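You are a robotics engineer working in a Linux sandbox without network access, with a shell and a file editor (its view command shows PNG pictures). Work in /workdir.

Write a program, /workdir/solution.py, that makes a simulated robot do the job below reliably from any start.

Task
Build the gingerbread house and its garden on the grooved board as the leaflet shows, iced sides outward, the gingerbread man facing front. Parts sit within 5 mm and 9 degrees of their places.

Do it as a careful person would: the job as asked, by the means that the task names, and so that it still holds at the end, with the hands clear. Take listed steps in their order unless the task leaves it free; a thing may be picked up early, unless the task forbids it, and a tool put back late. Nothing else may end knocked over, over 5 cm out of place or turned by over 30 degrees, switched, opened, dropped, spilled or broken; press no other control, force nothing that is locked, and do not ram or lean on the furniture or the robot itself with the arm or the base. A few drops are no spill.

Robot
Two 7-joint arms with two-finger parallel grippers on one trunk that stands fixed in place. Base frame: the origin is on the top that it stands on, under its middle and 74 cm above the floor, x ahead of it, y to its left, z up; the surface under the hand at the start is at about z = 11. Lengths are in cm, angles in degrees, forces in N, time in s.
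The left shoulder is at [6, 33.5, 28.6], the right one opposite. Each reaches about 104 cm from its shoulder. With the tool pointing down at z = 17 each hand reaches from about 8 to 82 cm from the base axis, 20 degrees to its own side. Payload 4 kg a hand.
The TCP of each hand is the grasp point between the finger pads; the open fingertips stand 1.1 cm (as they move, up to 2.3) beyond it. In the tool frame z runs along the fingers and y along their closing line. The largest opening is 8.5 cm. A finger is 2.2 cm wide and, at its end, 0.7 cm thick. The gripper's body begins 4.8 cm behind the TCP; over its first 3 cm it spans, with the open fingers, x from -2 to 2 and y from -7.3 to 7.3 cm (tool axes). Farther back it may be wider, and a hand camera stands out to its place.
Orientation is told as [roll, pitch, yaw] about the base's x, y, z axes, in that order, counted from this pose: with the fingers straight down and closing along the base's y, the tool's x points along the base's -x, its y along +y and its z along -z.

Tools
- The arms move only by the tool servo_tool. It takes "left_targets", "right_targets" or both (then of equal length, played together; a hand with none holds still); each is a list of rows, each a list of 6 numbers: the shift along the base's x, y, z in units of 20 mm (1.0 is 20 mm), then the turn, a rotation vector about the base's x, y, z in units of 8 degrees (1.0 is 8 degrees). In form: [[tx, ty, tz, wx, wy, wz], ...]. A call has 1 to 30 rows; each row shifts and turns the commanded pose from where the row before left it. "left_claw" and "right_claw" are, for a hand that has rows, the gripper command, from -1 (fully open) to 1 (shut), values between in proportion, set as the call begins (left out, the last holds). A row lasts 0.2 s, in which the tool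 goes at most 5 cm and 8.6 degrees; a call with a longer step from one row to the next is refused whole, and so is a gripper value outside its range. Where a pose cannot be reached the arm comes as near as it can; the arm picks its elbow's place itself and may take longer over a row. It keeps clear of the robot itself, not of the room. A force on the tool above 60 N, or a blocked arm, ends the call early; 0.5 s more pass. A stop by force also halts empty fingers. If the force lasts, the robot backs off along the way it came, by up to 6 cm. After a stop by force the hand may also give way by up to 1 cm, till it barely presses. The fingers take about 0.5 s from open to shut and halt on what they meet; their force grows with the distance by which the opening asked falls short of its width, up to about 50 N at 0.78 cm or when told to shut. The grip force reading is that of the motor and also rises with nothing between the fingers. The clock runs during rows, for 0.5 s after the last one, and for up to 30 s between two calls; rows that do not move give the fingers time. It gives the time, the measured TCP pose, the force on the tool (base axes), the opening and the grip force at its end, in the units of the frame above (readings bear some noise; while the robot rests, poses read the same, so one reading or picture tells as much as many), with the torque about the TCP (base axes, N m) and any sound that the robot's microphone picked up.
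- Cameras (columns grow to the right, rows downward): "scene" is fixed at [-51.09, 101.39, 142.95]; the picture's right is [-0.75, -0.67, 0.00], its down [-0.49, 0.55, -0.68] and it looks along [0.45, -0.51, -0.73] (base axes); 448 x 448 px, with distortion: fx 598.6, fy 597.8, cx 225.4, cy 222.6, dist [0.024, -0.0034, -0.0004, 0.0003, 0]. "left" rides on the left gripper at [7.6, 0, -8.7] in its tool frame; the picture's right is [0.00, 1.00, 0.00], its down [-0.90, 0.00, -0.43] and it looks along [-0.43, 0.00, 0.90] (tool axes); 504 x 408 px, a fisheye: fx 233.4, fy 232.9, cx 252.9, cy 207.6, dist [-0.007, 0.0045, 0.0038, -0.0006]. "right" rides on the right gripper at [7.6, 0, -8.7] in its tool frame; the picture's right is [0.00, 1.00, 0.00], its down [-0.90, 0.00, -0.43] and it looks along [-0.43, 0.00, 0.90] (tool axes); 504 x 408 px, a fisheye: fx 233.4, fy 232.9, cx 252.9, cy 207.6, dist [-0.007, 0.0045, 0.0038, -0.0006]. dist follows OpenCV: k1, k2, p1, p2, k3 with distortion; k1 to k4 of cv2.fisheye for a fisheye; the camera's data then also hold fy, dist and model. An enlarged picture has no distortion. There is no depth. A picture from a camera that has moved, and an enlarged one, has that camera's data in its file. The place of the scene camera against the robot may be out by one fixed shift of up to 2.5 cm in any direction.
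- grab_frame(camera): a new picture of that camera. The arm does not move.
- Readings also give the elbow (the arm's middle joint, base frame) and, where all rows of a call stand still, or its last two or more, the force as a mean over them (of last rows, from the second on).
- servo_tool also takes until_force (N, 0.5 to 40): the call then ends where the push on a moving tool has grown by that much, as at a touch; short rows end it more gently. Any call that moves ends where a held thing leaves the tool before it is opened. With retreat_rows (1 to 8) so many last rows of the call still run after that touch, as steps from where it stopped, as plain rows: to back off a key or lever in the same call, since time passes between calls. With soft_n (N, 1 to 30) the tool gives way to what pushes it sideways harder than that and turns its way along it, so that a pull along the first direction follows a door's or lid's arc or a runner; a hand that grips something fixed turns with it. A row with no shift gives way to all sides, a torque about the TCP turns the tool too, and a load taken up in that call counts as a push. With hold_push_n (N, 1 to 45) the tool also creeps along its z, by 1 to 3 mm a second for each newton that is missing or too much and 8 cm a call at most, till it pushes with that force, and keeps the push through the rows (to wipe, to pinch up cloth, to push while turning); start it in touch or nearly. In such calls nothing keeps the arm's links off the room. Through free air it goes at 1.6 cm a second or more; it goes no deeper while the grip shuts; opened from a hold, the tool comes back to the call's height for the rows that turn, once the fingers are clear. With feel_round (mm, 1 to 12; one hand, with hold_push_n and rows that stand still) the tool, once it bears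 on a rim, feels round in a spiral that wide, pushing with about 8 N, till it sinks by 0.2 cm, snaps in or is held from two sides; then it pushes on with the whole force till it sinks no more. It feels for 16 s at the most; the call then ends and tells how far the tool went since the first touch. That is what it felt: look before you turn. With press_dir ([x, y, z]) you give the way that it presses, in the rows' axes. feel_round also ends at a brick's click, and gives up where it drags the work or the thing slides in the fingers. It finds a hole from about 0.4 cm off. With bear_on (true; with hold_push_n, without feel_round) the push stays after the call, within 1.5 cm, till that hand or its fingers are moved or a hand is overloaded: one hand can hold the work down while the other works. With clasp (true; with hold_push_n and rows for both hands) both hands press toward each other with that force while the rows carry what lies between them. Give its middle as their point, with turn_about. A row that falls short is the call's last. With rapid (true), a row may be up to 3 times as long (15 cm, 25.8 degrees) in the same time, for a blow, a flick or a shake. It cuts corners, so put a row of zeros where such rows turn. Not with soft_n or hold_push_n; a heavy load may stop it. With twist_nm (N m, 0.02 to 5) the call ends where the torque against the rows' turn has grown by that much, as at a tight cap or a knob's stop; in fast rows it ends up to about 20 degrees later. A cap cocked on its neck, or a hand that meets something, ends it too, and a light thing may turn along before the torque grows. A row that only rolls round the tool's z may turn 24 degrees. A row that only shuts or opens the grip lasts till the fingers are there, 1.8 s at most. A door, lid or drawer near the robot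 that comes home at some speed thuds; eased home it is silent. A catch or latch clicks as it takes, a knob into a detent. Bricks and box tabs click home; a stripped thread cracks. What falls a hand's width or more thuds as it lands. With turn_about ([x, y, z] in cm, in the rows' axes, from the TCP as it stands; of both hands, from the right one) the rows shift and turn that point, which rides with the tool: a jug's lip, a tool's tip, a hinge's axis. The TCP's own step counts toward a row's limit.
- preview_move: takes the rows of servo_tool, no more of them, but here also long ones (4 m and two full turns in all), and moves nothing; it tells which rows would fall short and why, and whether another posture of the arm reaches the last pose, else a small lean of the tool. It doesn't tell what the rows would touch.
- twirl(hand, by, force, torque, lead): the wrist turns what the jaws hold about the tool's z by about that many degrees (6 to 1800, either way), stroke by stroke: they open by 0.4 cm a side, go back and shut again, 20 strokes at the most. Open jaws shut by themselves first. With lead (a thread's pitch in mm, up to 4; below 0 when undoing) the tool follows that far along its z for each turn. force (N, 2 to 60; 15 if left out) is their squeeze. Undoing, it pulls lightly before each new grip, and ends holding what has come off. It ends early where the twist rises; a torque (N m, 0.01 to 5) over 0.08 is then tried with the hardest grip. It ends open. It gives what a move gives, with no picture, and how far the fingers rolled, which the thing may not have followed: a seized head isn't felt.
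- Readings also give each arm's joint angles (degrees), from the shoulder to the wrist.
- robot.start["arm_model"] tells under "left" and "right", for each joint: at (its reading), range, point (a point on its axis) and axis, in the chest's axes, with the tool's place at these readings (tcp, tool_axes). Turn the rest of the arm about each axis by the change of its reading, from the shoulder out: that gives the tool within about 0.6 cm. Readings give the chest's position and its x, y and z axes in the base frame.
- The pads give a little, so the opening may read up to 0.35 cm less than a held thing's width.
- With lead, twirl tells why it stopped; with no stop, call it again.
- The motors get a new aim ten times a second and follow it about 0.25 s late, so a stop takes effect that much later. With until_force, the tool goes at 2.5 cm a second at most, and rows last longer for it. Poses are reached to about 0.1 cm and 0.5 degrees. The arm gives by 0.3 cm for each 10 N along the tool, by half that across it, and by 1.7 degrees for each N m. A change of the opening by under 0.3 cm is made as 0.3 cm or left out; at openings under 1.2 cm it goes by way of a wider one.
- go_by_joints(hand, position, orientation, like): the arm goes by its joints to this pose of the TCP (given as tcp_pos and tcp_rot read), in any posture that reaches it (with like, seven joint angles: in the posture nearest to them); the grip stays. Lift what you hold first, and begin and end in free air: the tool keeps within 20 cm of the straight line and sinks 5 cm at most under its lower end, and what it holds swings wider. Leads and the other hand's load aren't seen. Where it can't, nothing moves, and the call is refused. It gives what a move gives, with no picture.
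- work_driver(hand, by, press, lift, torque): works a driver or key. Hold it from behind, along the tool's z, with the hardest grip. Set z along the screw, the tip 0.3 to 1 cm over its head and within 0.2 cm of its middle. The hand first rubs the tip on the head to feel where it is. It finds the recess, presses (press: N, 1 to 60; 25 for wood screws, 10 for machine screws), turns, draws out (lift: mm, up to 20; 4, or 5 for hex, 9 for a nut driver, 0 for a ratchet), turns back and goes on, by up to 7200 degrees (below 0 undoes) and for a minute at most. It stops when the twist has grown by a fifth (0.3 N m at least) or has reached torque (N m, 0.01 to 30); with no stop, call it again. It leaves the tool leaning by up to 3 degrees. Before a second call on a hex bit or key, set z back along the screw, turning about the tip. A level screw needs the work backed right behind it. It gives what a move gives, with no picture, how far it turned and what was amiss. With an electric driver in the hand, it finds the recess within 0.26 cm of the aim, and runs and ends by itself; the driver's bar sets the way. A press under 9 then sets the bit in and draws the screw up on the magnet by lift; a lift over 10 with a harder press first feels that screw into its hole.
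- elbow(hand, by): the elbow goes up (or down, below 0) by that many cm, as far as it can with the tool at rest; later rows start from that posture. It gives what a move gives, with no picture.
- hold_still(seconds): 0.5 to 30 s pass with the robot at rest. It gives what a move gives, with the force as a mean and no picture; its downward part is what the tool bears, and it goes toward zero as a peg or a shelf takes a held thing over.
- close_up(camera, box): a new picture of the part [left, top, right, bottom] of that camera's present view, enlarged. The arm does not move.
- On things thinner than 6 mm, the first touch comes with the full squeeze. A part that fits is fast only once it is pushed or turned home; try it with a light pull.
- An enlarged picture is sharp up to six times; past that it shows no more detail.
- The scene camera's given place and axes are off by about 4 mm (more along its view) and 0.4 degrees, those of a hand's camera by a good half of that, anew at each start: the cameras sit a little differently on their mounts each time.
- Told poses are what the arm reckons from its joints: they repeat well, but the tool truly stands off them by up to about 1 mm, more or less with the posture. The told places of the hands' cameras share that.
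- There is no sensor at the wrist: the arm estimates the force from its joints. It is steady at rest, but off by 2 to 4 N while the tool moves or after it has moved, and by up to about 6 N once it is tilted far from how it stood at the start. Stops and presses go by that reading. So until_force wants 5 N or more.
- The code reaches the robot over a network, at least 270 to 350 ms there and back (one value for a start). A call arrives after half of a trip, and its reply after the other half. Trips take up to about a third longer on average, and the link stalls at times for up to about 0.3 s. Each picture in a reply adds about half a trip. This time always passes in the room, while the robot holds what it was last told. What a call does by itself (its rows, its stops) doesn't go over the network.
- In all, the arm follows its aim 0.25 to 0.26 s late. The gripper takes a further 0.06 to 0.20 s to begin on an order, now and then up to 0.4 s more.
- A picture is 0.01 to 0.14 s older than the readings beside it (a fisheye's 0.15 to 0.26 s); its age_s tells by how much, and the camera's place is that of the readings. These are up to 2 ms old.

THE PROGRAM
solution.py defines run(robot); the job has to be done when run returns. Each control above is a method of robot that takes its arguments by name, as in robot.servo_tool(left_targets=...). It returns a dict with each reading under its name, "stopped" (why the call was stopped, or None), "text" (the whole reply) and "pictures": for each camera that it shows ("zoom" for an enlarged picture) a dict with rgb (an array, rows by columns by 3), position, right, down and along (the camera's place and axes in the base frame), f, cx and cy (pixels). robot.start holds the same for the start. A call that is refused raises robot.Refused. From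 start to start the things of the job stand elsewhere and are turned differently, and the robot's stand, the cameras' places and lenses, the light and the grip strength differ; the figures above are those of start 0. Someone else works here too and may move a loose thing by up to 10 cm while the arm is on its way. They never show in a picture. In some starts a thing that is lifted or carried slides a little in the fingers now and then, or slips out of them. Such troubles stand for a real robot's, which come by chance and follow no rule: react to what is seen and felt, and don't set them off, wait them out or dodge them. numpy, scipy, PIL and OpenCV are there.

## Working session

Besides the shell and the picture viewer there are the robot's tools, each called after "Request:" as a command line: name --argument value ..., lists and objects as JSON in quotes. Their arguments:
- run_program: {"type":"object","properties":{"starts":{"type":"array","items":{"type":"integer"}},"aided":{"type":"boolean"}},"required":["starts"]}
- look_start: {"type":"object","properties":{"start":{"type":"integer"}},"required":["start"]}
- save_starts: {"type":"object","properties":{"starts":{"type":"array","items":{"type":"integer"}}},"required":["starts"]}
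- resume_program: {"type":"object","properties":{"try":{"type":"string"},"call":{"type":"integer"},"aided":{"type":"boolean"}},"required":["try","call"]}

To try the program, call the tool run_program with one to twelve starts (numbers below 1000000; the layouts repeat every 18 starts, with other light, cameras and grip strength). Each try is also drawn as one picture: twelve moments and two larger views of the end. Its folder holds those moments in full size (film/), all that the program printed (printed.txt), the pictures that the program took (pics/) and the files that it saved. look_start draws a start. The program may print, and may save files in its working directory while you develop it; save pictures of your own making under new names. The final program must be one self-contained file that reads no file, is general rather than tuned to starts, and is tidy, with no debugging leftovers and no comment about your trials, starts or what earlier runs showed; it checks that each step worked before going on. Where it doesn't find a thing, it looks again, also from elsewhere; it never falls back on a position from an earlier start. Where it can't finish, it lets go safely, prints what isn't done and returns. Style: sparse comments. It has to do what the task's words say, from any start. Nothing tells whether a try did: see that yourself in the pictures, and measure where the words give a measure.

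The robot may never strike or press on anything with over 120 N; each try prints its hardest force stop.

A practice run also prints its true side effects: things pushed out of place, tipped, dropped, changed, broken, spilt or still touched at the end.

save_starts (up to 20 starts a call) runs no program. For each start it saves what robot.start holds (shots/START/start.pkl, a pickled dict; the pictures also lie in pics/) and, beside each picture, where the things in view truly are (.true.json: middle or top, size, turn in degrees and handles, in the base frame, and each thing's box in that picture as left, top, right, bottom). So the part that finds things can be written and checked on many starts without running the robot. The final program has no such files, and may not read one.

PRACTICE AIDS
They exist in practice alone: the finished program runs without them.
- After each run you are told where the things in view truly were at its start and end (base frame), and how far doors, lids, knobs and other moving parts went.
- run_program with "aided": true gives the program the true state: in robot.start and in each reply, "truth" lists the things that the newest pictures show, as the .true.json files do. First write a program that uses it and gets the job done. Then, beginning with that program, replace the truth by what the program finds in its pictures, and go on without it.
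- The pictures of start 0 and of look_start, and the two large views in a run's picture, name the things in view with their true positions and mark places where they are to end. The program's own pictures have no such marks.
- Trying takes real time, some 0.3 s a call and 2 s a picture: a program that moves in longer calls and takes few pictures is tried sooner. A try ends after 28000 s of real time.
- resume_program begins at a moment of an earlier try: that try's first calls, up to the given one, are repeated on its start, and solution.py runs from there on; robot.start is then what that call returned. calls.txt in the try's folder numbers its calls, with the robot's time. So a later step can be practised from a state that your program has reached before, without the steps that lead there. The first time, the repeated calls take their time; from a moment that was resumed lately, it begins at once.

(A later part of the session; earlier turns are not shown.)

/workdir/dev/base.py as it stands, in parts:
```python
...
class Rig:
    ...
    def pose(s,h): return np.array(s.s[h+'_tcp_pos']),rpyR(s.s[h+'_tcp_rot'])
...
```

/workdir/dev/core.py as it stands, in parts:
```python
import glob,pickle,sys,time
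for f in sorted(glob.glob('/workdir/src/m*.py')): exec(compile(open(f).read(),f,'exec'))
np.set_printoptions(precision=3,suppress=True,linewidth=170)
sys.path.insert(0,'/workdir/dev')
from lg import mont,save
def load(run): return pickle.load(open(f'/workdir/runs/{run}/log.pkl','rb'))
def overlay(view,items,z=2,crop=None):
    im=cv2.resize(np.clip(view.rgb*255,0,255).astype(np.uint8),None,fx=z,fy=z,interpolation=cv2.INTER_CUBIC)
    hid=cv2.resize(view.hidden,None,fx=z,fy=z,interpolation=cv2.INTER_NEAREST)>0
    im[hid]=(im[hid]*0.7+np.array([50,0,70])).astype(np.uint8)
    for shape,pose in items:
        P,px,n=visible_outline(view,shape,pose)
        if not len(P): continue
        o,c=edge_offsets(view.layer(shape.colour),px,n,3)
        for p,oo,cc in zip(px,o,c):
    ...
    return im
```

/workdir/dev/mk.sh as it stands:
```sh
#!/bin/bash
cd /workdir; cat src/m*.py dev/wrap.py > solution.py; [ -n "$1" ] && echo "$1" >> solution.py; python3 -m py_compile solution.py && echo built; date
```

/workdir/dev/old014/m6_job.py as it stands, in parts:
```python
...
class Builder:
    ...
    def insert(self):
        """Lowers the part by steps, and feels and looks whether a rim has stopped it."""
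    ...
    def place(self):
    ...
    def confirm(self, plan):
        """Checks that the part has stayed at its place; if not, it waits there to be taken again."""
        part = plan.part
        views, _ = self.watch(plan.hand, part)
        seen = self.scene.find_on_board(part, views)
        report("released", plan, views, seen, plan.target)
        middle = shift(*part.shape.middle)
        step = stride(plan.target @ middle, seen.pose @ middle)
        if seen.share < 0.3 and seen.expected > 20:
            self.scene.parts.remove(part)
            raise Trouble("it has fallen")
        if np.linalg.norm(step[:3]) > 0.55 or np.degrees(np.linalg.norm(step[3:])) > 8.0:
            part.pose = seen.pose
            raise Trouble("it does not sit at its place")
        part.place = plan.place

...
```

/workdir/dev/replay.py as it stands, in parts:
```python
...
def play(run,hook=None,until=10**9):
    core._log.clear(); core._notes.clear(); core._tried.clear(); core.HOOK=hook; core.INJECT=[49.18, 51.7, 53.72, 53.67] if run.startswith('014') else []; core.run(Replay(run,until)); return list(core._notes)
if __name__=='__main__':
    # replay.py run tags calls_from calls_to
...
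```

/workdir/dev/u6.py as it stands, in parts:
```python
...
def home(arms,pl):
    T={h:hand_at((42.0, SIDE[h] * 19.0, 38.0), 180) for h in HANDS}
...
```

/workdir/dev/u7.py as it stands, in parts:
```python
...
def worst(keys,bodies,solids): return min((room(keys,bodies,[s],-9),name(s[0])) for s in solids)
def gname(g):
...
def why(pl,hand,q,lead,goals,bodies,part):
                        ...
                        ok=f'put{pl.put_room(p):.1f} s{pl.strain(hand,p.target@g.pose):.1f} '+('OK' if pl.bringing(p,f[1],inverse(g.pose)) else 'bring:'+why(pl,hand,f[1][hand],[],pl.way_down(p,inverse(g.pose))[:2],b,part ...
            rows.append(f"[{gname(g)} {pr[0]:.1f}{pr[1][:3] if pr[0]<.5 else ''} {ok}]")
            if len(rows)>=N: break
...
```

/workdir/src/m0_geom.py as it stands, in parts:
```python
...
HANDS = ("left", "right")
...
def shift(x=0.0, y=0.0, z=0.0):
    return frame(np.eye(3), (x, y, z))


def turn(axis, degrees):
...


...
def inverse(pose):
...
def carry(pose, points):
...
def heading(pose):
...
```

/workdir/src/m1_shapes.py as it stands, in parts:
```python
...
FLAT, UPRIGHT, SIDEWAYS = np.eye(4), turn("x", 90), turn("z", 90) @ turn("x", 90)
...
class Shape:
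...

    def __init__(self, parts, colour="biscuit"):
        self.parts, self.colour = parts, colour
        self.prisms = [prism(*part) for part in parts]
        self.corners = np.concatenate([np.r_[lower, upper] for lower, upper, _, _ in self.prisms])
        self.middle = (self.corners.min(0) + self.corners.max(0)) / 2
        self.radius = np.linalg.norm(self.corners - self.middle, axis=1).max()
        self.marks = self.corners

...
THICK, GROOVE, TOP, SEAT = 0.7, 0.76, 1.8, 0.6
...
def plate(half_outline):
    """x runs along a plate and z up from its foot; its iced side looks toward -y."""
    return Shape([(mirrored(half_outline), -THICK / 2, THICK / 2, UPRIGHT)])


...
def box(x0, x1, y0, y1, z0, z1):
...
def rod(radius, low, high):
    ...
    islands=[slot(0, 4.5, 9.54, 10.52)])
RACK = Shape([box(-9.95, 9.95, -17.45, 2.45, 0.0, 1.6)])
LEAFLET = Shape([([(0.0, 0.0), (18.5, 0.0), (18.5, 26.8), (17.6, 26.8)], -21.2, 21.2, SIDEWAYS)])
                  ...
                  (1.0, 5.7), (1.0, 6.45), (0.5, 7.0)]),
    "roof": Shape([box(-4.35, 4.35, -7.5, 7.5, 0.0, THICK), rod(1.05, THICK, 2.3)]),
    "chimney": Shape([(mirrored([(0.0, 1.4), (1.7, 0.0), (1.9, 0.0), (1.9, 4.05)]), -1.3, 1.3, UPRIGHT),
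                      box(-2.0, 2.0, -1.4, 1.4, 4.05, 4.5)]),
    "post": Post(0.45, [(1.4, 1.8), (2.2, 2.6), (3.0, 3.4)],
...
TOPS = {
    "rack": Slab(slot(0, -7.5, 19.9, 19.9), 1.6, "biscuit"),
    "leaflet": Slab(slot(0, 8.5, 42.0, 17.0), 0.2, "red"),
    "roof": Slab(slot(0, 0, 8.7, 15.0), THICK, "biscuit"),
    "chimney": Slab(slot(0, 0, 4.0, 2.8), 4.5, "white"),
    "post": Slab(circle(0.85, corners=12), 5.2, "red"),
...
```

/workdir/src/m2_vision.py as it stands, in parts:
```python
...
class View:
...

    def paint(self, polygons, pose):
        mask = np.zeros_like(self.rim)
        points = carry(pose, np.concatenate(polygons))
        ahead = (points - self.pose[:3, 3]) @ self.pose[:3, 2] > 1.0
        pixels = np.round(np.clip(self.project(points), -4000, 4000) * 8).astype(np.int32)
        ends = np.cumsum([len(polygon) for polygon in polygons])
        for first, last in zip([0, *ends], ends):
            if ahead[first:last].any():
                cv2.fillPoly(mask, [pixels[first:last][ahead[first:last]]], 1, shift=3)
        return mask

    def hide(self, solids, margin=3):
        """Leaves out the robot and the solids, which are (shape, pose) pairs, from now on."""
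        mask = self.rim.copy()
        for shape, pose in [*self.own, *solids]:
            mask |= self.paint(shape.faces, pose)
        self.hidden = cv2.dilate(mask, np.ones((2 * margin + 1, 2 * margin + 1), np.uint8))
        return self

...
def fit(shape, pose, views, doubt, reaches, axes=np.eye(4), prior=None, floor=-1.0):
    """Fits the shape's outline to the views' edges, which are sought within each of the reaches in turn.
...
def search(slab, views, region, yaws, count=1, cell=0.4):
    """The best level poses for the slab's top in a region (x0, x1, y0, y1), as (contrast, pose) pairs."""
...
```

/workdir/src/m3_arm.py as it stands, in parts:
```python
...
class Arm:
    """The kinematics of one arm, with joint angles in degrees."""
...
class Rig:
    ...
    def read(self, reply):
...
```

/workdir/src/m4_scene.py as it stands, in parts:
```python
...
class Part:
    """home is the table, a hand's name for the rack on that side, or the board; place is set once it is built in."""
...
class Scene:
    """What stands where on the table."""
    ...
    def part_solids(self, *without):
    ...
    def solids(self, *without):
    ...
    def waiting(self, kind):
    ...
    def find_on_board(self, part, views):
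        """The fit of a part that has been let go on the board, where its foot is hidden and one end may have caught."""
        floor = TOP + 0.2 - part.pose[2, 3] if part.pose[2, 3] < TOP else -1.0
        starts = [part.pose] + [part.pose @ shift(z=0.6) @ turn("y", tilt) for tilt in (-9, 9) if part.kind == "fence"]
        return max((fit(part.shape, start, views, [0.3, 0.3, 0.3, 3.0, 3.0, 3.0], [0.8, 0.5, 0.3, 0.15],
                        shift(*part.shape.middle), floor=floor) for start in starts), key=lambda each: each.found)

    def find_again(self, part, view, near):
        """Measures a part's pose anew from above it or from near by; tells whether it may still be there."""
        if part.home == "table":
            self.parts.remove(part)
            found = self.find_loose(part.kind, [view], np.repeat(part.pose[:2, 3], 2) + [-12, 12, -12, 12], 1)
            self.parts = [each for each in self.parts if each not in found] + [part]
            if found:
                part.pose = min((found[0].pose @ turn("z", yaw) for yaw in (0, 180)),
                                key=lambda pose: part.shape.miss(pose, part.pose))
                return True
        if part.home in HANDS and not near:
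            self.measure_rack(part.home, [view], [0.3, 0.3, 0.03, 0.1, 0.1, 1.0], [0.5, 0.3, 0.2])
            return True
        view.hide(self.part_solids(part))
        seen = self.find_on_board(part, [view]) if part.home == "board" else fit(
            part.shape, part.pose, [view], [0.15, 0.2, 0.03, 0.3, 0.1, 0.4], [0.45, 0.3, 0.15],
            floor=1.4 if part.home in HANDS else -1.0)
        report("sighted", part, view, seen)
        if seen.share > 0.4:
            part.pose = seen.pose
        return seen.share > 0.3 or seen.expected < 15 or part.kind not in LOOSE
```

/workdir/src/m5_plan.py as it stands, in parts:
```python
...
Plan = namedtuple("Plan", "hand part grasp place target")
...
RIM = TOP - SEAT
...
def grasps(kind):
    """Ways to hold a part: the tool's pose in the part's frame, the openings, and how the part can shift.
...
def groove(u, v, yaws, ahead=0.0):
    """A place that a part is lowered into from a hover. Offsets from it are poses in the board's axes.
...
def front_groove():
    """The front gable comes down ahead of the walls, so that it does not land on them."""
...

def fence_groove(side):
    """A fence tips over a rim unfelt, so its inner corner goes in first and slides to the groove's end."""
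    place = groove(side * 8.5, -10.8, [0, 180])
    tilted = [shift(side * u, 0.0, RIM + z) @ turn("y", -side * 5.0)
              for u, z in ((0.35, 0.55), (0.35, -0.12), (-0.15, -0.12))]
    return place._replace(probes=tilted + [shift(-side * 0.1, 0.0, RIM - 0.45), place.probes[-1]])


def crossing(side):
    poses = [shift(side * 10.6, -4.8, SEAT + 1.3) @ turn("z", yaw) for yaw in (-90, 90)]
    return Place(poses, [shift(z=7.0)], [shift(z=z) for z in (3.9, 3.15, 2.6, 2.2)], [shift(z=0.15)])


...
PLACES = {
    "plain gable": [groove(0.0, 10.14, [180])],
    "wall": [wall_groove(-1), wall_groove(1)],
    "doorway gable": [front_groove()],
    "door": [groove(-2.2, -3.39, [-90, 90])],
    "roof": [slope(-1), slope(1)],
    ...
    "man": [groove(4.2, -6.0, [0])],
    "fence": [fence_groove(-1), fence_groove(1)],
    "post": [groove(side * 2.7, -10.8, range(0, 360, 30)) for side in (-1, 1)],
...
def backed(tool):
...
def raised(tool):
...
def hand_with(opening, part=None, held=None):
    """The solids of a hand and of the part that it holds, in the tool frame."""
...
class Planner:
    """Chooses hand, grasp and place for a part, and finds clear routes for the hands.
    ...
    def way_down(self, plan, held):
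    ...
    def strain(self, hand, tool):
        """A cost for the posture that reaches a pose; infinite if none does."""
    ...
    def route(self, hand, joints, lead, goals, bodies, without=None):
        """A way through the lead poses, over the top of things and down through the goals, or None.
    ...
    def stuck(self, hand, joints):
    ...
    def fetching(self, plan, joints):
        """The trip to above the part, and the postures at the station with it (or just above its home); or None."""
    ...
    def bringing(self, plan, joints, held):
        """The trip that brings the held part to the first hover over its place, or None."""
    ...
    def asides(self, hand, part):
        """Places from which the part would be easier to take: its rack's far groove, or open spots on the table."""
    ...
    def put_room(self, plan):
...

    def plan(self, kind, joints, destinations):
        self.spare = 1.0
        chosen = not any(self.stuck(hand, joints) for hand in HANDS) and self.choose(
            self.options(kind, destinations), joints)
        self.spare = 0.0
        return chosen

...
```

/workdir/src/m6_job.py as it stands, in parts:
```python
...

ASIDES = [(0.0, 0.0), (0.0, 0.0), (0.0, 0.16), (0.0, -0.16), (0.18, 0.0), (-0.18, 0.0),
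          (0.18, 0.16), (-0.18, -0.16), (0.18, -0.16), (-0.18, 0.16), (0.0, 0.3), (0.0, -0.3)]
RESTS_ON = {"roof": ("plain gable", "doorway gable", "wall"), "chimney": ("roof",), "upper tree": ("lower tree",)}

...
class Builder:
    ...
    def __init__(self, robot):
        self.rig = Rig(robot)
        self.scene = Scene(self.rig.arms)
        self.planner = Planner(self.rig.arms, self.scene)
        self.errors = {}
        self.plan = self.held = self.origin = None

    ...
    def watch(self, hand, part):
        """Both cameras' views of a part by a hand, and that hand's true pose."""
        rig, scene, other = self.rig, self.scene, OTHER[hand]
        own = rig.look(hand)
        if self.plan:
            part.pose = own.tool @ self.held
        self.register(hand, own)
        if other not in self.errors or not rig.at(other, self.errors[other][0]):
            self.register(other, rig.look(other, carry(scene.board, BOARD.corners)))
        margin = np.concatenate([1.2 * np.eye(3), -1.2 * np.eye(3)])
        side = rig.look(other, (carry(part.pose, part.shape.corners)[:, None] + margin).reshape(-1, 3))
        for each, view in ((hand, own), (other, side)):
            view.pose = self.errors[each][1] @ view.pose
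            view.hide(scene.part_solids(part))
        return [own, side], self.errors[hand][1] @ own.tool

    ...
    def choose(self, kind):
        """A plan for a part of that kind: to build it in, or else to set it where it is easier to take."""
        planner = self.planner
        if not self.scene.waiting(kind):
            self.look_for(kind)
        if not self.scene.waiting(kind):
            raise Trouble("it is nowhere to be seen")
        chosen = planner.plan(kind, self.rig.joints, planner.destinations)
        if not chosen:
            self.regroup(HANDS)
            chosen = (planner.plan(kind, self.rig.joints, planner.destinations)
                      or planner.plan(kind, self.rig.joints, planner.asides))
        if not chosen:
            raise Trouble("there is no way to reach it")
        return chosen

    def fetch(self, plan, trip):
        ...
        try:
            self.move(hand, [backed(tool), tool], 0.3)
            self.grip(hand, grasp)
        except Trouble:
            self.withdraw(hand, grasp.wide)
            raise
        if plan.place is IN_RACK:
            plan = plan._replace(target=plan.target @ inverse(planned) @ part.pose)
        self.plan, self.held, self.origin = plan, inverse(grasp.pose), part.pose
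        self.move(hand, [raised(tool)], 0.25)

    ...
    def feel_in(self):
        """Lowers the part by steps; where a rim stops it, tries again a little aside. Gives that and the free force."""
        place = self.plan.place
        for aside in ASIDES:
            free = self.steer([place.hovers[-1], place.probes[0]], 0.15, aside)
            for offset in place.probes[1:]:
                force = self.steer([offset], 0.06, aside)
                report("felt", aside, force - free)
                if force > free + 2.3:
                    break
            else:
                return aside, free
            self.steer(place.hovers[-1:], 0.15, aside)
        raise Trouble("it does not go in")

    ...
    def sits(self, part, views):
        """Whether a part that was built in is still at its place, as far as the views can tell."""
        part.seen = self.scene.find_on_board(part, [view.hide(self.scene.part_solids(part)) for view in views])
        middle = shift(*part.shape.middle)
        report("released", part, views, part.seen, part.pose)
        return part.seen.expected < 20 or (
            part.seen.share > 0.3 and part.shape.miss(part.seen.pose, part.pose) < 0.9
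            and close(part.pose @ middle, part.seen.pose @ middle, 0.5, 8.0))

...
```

View /workdir/dev/b.png

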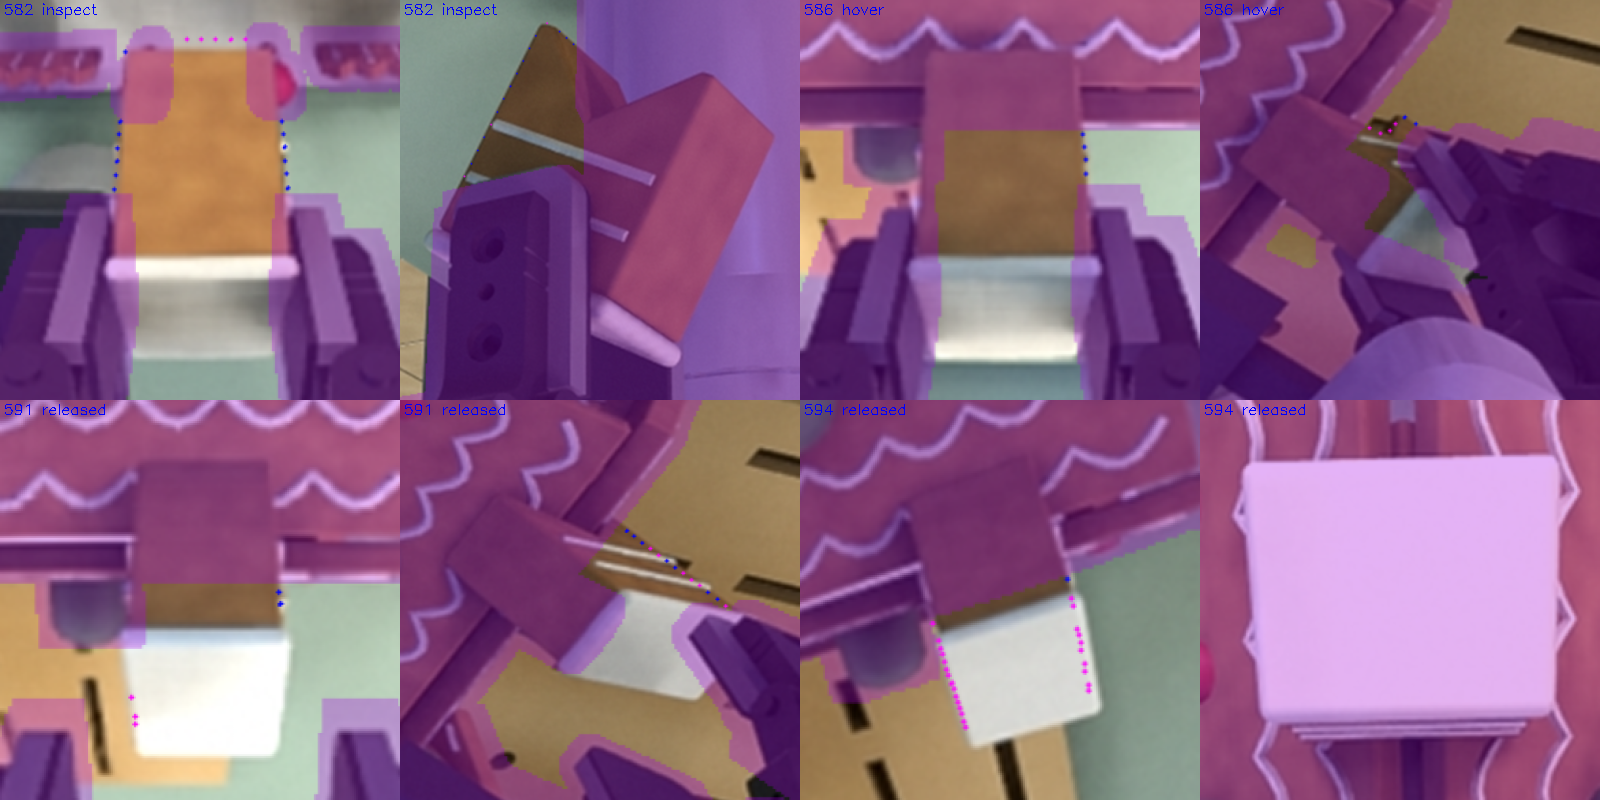

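View /workdir/dev/a.png

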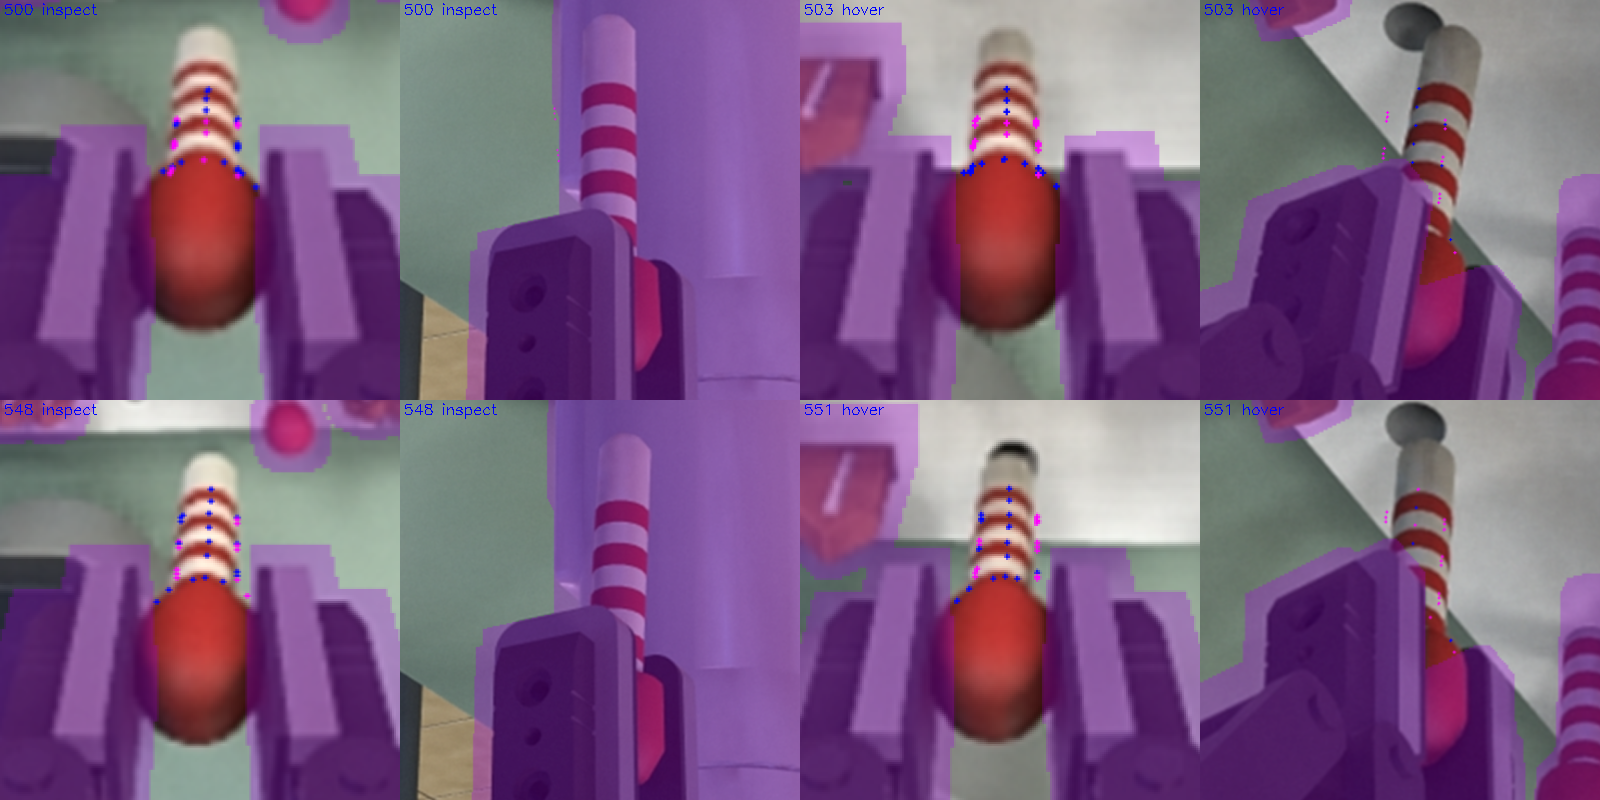

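```bash
cd /workdir
cat > dev/u9.py <<'E'
# plan from a recorded snapshot: u9.py run kind [nth]
from u7 import *
def snap(run,kind,nth=0):
    d=load(run); s=[x for x in d['snaps'] if x['kind']==kind][nth]; arms={h:Arm(h,d['start']) for h in HANDS}
    sc=Scene(arms); sc.board,sc.leaflet,sc.racks=s['board'],s['leaflet'],s['racks']
    for k,p,h,i in s['parts']:
        q=Part(k,p,h); q.place=None if i is None else PLACES[k][i]; sc.parts.append(q)
    return arms,sc,Planner(arms,sc)
if __name__=='__main__':
    kind=sys.argv[2]; arms,sc,pl=snap(sys.argv[1],kind,int(sys.argv[3]) if len(sys.argv)>3 else 0); q=home(arms,pl); pl.spare=1.0
    for part in sc.waiting(kind):
      print(kind,part.pose[:2,3],round(heading(part.pose)))
      for hand in HANDS:
        rows=[]
        for g in sorted(grasps(kind),key=lambda g:g.cost):
            tool=part.pose@g.pose
            pr=min(worst([tool,backed(tool)],hand_with(g.wide),sc.solids(part)),worst([tool,raised(tool)],hand_with(g.width),sc.solids(part)))
            if pr[0]<-.5 or pl.strain(hand,tool)==np.inf: continue
            ok=''
            if pr[0]>.12:
                there=pl.route(hand,q[hand],[],[backed(tool),tool],hand_with(g.wide),part); b=hand_with(g.width,part,inverse(g.pose))
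                if not there: ok='there:'+why(pl,hand,q[hand],[],[backed(tool),tool],hand_with(g.wide),part)
                else:
                    ends=pl.asides(hand,part); p=Plan(hand,part,g,*ends[0][1:]); f=pl.fetching(p,q)
                    if not f: ok='trip'
                    else:
                        for e in ends[:16]:
                            p=Plan(hand,part,g,*e[1:])
                            if pl.strain(hand,p.target@g.pose)<np.inf: ok+=f'\n   {p.target[:2,3]} put{pl.put_room(p):.1f} s{pl.strain(hand,p.target@g.pose):.1f} '+('OK' if pl.bringing(p,f[1],inverse(g.pose)) else 'bring:'+why(pl,hand,f[1][hand],[],pl.way_down(p,inverse(g.pose))[:2],b,part))
            rows.append(f"[{gname(g)} {pr[0]:.1f}{pr[1][:3] if pr[0]<.5 else ''} {ok}]")
        print(' ',hand,' '.join(rows[:12]))
E
python3 dev/u9.py 019_start7 chimney
```

```text
chimney [  4.754 -41.849] 64
  left 
  right [x-0.6,4.4 y0 l34 1.4 
   [ 46.    -45.518] put-0.1 s0.4 bring:links
   [ 46.    -45.518] put-0.6 s0.2 bring:links,follow
   [ 46.    -45.518] put2.0 s0.0 OK
   [ 46.    -45.518] put2.0 s0.2 OK
   [ 46.    -45.518] put2.0 s0.3 OK
   [ 46.    -45.518] put2.0 s0.5 OK
   [ 46.    -45.518] put2.0 s1.4 OK
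   [ 42.    -53.518] put-5.0 s0.4 bring:links,follow
   [ 42.    -53.518] put-5.0 s0.2 bring:links,follow
   [ 42.    -53.518] put-0.1 s0.0 bring:links,follow
   [ 42.    -53.518] put2.0 s0.2 OK
   [ 42.    -53.518] put2.0 s0.4 OK
   [ 42.    -53.518] put2.0 s1.1 OK
   [ 42.    -53.518] put1.2 s0.6 OK] [x-0.6,4.4 y0 l38 -0.2SUR ] [x-0.0,4.2 y90 l45 -0.3COL ] [x-0.0,4.1 y90 l55 -0.2COL ]
```

```bash
cd /workdir; cat > /tmp/q.py <<'E'
import sys; sys.path.insert(0,'/workdir/dev')
from u9 import *
arms,sc,pl=snap('019_start7','chimney'); L=load('019_start7')['log']
for i in (205,207,567):
    r=L[i][2]; q={h:np.array(r[h+' joint angles' if h+' joint angles' in r else h+'_joint angles']) for h in HANDS}; print(L[i][0],q)
r=L[205][2]; q={h:np.array(r[h+'_joint angles']) for h in HANDS}
pl.spare=1.0; print([pl.stuck(h,q) for h in HANDS]); part=sc.waiting('chimney')[0]
g=next(g for g in grasps('chimney') if gname(g).endswith('y0 l34')); tool=part.pose@g.pose
print(why(pl,'right',q['right'],[],[backed(tool),tool],hand_with(g.wide),part))
print(bool(pl.plan('chimney',q,pl.asides)), bool(pl.plan('chimney',home(arms,pl),pl.asides)))
E
python3 /tmp/q.py
```

```text
go_by_joints {'left': array([ 20.3,   9.9,  -1. ,  82. ,   0.2,  88.1, -21.4]), 'right': array([ 23.3,   9.9,   2.6,  82.2,  -0.3,  88.1, -20.7])}
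go_by_joints {'left': array([ 20.3,   9.9,  -1. ,  82. ,   0.2,  88.1, -21.4]), 'right': array([ 23.2,   9.9,   2.6,  82.2,  -0.3,  88.1, -20.6])}
go_by_joints {'left': array([ 17.8,  10.2,  -3.9,  81.8,   0.6,  88.2, -21.9]), 'right': array([ 19.1,  10. ,  -2.2,  81.9,   0.2,  88.2, -21.2])}
[False, False]
sweepSUR,links
False True
```

```bash
cd /workdir; python3 - <<'E'
def edit(p, *pairs):
    s=open(p).read()
    for a,b in pairs:
        assert s.count(a)==1, (p,a,s.count(a))
        s=s.replace(a,b)
    open(p,'w').write(s)
edit('src/m1_shapes.py',
 ('def __init__(self, parts, colour="biscuit"):','def __init__(self, parts, colour=None):'),
 ('-THICK / 2, THICK / 2, UPRIGHT)])','-THICK / 2, THICK / 2, UPRIGHT)], "biscuit")'),
 ('2.45, 0.0, 1.6)])','2.45, 0.0, 1.6)], "biscuit")'),
 ('rod(1.05, THICK, 2.3)]),','rod(1.05, THICK, 2.3)], "biscuit"),'),
 ('box(-2.0, 2.0, -1.4, 1.4, 4.05, 4.5)]),','box(-2.0, 2.0, -1.4, 1.4, 4.05, 4.5)], "biscuit"),'))
edit('src/m2_vision.py',
 ('''    def paint(self, polygons, pose):
        mask = np.zeros_like(self.rim)
        points = carry(pose, np.concatenate(polygons))
        ahead = (points - self.pose[:3, 3]) @ self.pose[:3, 2] > 1.0
''','''    def paint(self, polygons, pose, depth=np.inf):
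        mask = np.zeros_like(self.rim)
        points = carry(pose, np.concatenate(polygons))
        sight = points - self.pose[:3, 3]
        ahead = (sight @ self.pose[:3, 2] > 1.0) & (np.linalg.norm(sight, axis=1) < depth)
'''),
 ('''    def hide(self, solids, margin=3):
        """Leaves out the robot and the solids, which are (shape, pose) pairs, from now on."""
        mask = self.rim.copy()
        for shape, pose in [*self.own, *solids]:
            mask |= self.paint(shape.faces, pose)
''','''    def hide(self, solids, margin=3, part=None):
        """Leaves out the robot and the solids, which are (shape, pose) pairs, from now on.

        What lies behind the part stays in, unless it has the part's colour.
        """
        mask = self.rim.copy()
        for shape, pose in [*self.own, *solids]:
            depth = np.inf
            if part and shape.colour != part.shape.colour:
                depth = np.linalg.norm(carry(part.pose, part.shape.corners) - self.pose[:3, 3], axis=1).max() + 0.5
            mask |= self.paint(shape.faces, pose, depth)
'''))
edit('src/m4_scene.py',
 ('''        floor = TOP + 0.2 - part.pose[2, 3] if part.pose[2, 3] < TOP else -1.0
''','''        shape, hiding = (TOPS[part.kind], []) if part.kind == "chimney" else (part.shape, self.part_solids(part))
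        views = [view.hide(hiding, part=part) for view in views]
        floor = TOP + 0.2 - part.pose[2, 3] if part.pose[2, 3] < TOP else -1.0
'''),
 ('return max((fit(part.shape, start, views, [0.3, 0.3, 0.3, 3.0, 3.0, 3.0], [0.8, 0.5, 0.3, 0.15],','return max((fit(shape, start, views, [0.3, 0.3, 0.3, 3.0, 3.0, 3.0], [0.8, 0.5, 0.3, 0.15],'),
 ('        view.hide(self.part_solids(part))\n','        view.hide(self.part_solids(part), part=part)\n'))
s=open('src/m5_plan.py').read()
edit('src/m5_plan.py',
 (s[s.index('def fence_groove'):s.index('def crossing')],'''def corner_first(place, side, tilt, slide):
    """A long foot tips over a rim unfelt, so one corner goes in first and slides to the groove's end."""
    steps = [(0.35, 0.55, tilt), (0.35, -0.12, tilt), (-slide, -0.12, tilt), (-slide, -0.4, -0.4 * tilt),
             (-slide, -0.85, 0.0)]
    return place._replace(probes=[shift(side * u, 0.0, RIM + z) @ turn("y", -side * angle) for u, z, angle in steps])


'''),
 ('[groove(0.0, 10.14, [180])]','[corner_first(groove(0.0, 10.14, [180]), 1, 3.3, 0.28)]'),
 ('[front_groove()]','[corner_first(front_groove(), 1, 3.3, 0.28)]'),
 ('[fence_groove(-1), fence_groove(1)]','[corner_first(groove(side * 8.5, -10.8, [0, 180]), side, 5.0, 0.12) for side in (-1, 1)]'),
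 ('''    def plan(self, kind, joints, destinations):
        self.spare = 1.0
''','''    def plan(self, kind, joints, destinations, spare=1.0):
        self.spare = spare
'''))
edit('src/m6_job.py',
 ('''ASIDES = [(0.0, 0.0), (0.0, 0.0), (0.0, 0.16), (0.0, -0.16), (0.18, 0.0), (-0.18, 0.0),
          (0.18, 0.16), (-0.18, -0.16), (0.18, -0.16), (-0.18, 0.16), (0.0, 0.3), (0.0, -0.3)]
''','''ASIDES = [[(0.0, 0.0), (0.0, 0.0), (0.0, 0.16), (0.0, -0.16)],
          [(0.0, 0.0), (0.18, 0.0), (-0.18, 0.0), (0.0, 0.3), (0.0, -0.3)],
          [(0.18, 0.16), (-0.18, -0.16), (0.18, -0.16), (-0.18, 0.16)]]
'''),
 ('            view.hide(scene.part_solids(part))\n','            view.hide(scene.part_solids(part), part=part)\n'),
 ('''            chosen = (planner.plan(kind, self.rig.joints, planner.destinations)
                      or planner.plan(kind, self.rig.joints, planner.asides))
''','''            chosen = next(filter(None, (planner.plan(kind, self.rig.joints, ends, spare) for spare in (1.0, 0.0)
                                        for ends in (planner.destinations, planner.asides))), None)
'''),
 ('self.plan = self.held = self.origin = None','self.plan = self.held = self.origin = self.asides = None'),
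 ('''        self.plan, self.held, self.origin = plan, inverse(grasp.pose), part.pose
''','''        self.plan, self.held, self.origin, self.asides = plan, inverse(grasp.pose), part.pose, itertools.cycle(ASIDES)
'''),
 ('        for aside in ASIDES:\n','        for aside in next(self.asides):\n'),
 ('self.scene.find_on_board(part, [view.hide(self.scene.part_solids(part)) for view in views])','self.scene.find_on_board(part, views)'))
E
cat > dev/r1.py <<'E'
# replay recorded runs with the old code to collect views, refit with the new code: r1.py
import sys,glob,pickle,types
sys.path.insert(0,'/workdir/dev')
from replay import *
E
grep -n "rig.look\|\.hide(" src/*.py | wc -l
```

```text
18
```

```bash
cd /workdir; cat > dev/r1.py <<'E'
# replay run 019 with the new vision but the old places
import sys; sys.path.insert(0,'/workdir/dev')
from replay import *
import re
old=open('/workdir/dev/old019/m5_plan.py').read()
exec(old[old.index('def fence_groove'):old.index('IN_RACK')],core.__dict__)
core.ASIDES=[[(0.0, 0.0), (0.0, 0.0), (0.0, 0.16), (0.0, -0.16), (0.18, 0.0), (-0.18, 0.0),(0.18, 0.16), (-0.18, -0.16), (0.18, -0.16), (-0.18, 0.16), (0.0, 0.3), (0.0, -0.3)]]
_p=core.Planner.plan
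core.Planner.plan=lambda s,k,j,d,spare=1.0: _p(s,k,j,d) if spare else None
run=sys.argv[1]; new=play(run); open(f'/tmp/{run}.txt','w').write('\n'.join(new)+'\n')
E
(python3 dev/r1.py 019_start7; python3 dev/r1.py 019_start1) & (python3 dev/r1.py 019_start17;python3 dev/r1.py 019_start14); wait
cat > dev/cmp.py <<'E'
import sys,re
for run in sys.argv[1:]:
    a={tuple(l.split()[i] for i in (0,2,3)) if l.split()[2]=='released' else tuple(l.split()[i] for i in (0,2)):l for l in open(f'runs/{run}/notes.txt') if len(l.split())>3}
    kind=''
    for l in open(f'/tmp/{run}.txt'):
        w=l.split()
        if len(w)<4: continue
        if w[2]=='plan': kind=w[4]
        k=(w[0],w[2],w[3]) if w[2]=='released' else (w[0],w[2])
        if w[2] in('off','trouble') and k not in a: print('NEW',l.strip())
        if w[2] in('inspect','hover','released') and k in a:
            f=lambda l:(re.search(r'\d+/\d+',l).group(0), (re.search(r' T [^(]*(\([^)]*\))',l) or re.search(r'(\([^)]*\)\([^)]*\))',l)).group(1))
            o,n=f(a[k]),f(l); d=max(abs(float(x)-float(y)) for x,y in zip(re.findall(r'-?\d+\.\d+',o[1])[:3],re.findall(r'-?\d+\.\d+',n[1])[:3]))
            if d>.06 or (w[2]=='released' and 'chim' in w[3]): print(run[4:],w[0],w[2],w[3] if w[2]=='released' else kind,*o,'->',*n)
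    print('last',l[:30])
E
python3 dev/cmp.py 019_start{1,17,7,14} | sed -E 's/-0\.00/0/g; s/0\.([0-9])/.\1/g' | head -60
```

```text
The house and its garden are built.
placed 17
diverged at 472 servo_tool grab_frame
placed 14
diverged at 840 elbow grab_frame
placed 11
The house and its garden are built.
placed 17
start1 175 hover roof 180/239 (.13 -.11 0)(-.0 .6 -.0) -> 161/247 (.00 -.04 -.04)(.1 .1 .1)
start1 200 released chimney 17/19 (.06 .02 .00)(.2 .2 2.3) -> 53/55 (.17 .14 -.15)(2.7 -2.7 -1.3)
start1 413 released post 34/52 (-.14 -.05 .05) -> 46/69 (-.21 -.02 .18)
start1 441 released wall 0/0 (-.13 .05 -.01) -> 0/0 (-.13 -.01 -.01)
start1 441 released upper 92/104 (-.07 -.05 .14) -> 87/99 (-.30 -.03 .06)
start1 441 released fence 76/86 (-.15 -.06 .06) -> 67/70 (-.20 .03 .11)
start1 441 released roof 164/174 (-.04 -.02 -.12)(.2 -.3 .3) -> 157/167 (-.20 -.02 .24)
start1 441 released chimney 15/17 (-.04 -.01 .00)(.7 -.3 -1.4) -> 52/60 (-.17 -.02 -.19)(.5 1.8 .6)
start1 441 released post 41/62 (-.18 .02 .02) -> 50/81 (-.11 -.01 .06)
last 441 713s released post 44/72 (
start17 200 released chimney 16/19 (-.07 -.09 .00)(.4 -.2 -2.2) -> 50/56 (-.13 -.08 -.11)(1.1 2.1 .4)
start17 444 released post 25/46 (-.04 -.04 .07) -> 37/68 (-.06 -.02 .14)
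start17 447 released wall 0/0 (.01 .07 -.01) -> 0/0 (.08 -.08 -.01)
start17 447 released lower 13/14 (.05 -.11 .12) -> 21/22 (-.01 -.03 .08)
start17 447 released upper 82/111 (.10 -.13 .01) -> 104/114 (-.03 -.02 .17)
start17 447 released fence 70/76 (.00 -.11 .05) -> 78/86 (-.12 .06 .11)
start17 447 released roof 182/195 (-.10 -.08 .25) -> 139/176 (-.02 -.07 -.10)(-.3 -.3 -.0)
start17 447 released chimney 16/18 (.05 -.08 .00)(.6 .2 1.3) -> 52/60 (.16 -.23 -.18)(-.8 -2.2 -.7)
start17 447 released post 18/46 (.02 -.10 .01) -> 36/77 (-.08 -.03 .06)
last 447 751s released post 28/58 (
start7 25 hover plain 173/199 (.14 -.11 .23) -> 175/202 (.07 -.11 .24)
start7 48 inspect wall 113/180 (.16 -.15 -.05) -> 167/218 (.18 -.08 .00)
start7 52 hover wall 127/197 (.09 -.08 -.08) -> 108/197 (.06 -.14 -.13)
start7 104 inspect doorway 164/229 (.10 -.11 -.04) -> 189/271 (.11 -.05 .05)
start7 139 inspect door 32/43 (.04 -.16 -.07) -> 46/65 (.06 -.05 -.08)
start7 172 inspect roof 164/242 (-.08 .00 -.09)(.0 .4 -.3) -> 208/279 (-.13 -.06 .03)(.1 -1.1 -.4)
start7 239 inspect lower 96/113 (-.01 -.25 -.10) -> 118/134 (.00 -.15 .04)
start7 242 hover lower 64/75 (.01 -.07 0) -> 70/75 (.09 -.07 .12)
start7 264 inspect lower 91/104 (.04 -.16 -.02) -> 118/128 (.05 -.06 .08)
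start7 268 hover lower 80/99 (.11 -.04 .00) -> 83/99 (.18 -.04 .10)
start7 292 inspect upper 105/109 (.07 -.12 -.11) -> 167/169 (.07 -.01 -.05)
start7 296 hover upper 52/84 (.06 .07 -.14) -> 105/118 (.06 -.07 -.10)
NEW 472 846s trouble the hand fell short
last 472 846s plan == post right g(
start14 25 hover plain 143/179 (-.04 0 -.01) -> 147/179 (-.12 -.01 .06)
start14 48 inspect wall 85/167 (.01 -.11 -.13) -> 122/213 (.15 .02 -.03)
start14 76 inspect wall 98/163 (-.08 -.06 .05) -> 171/206 (-.13 .06 .02)
start14 106 inspect doorway 137/232 (-.14 -.16 -.09) -> 187/266 (-.11 -.08 0)
start14 183 inspect doorway 174/262 (.00 -.09 -.04) -> 212/297 (.00 -.02 .04)
start14 187 hover doorway 103/156 (.08 .04 .04) -> 113/154 (.14 .06 .12)
start14 190 hover doorway 98/143 (.09 -.03 .14) -> 113/148 (.17 0 .23)
start14 258 inspect doorway 165/249 (-.04 -.10 -.02) -> 204/284 (-.03 -.03 .06)
start14 326 inspect doorway 182/255 (-.03 -.03 -.08) -> 227/286 (-.02 .04 .00)
start14 330 hover doorway 109/151 (.09 .02 -.02) -> 116/148 (.09 .04 .07)
start14 333 hover doorway 105/146 (.04 -.03 .09) -> 116/148 (.10 -.01 .15)
start14 399 inspect doorway 187/251 (-.08 -.05 -.10) -> 221/286 (-.07 .02 -.03)
start14 403 hover doorway 111/153 (.10 .05 .08) -> 129/156 (.13 .07 .16)
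start14 406 hover doorway 100/148 (.08 .02 .08) -> 112/148 (.15 .04 .15)
start14 437 inspect doorway 148/237 (.02 -.11 -.07) -> 219/288 (.01 -.02 .00)
start14 471 inspect doorway 164/238 (0 -.03 -.09) -> 212/281 (0 .03 -.02)
start14 475 hover doorway 107/151 (.08 .06 .01) -> 119/149 (.09 .07 .07)
start14 514 inspect doorway 152/231 (-.03 -.07 .02) -> 221/288 (-.03 .01 .09)
start14 546 inspect door 35/44 (-.07 -.14 -.06) -> 46/62 (-.05 -.01 -.07)
start14 574 inspect lower 85/103 (-.07 -.17 -.12) -> 96/120 (-.05 -.06 .08)
start14 577 hover lower 59/76 (-.15 -.03 -.01) -> 74/78 (0 -.02 .09)
start14 599 inspect lower 64/69 (-.05 -.13 -.08) -> 105/124 (-.06 -.08 .05)
start14 626 inspect upper 96/119 (-.01 -.21 -.14) -> 159/165 (-.02 -.06 -.06)
start14 630 hover upper 56/82 (.01 .15 -.10) -> 100/116 (-.01 .03 -.05)
start14 698 inspect man 36/49 (-.22 -.02 .06) -> 54/72 (-.14 .00 .12)
start14 702 hover man 37/65 (.14 .13 .01) -> 36/65 (.08 .13 .04)
```

```bash
cd /workdir; rm -rf dev/old020; cp -r src dev/old020; dev/mk.sh
```

```text
built
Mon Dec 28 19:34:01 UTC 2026
```

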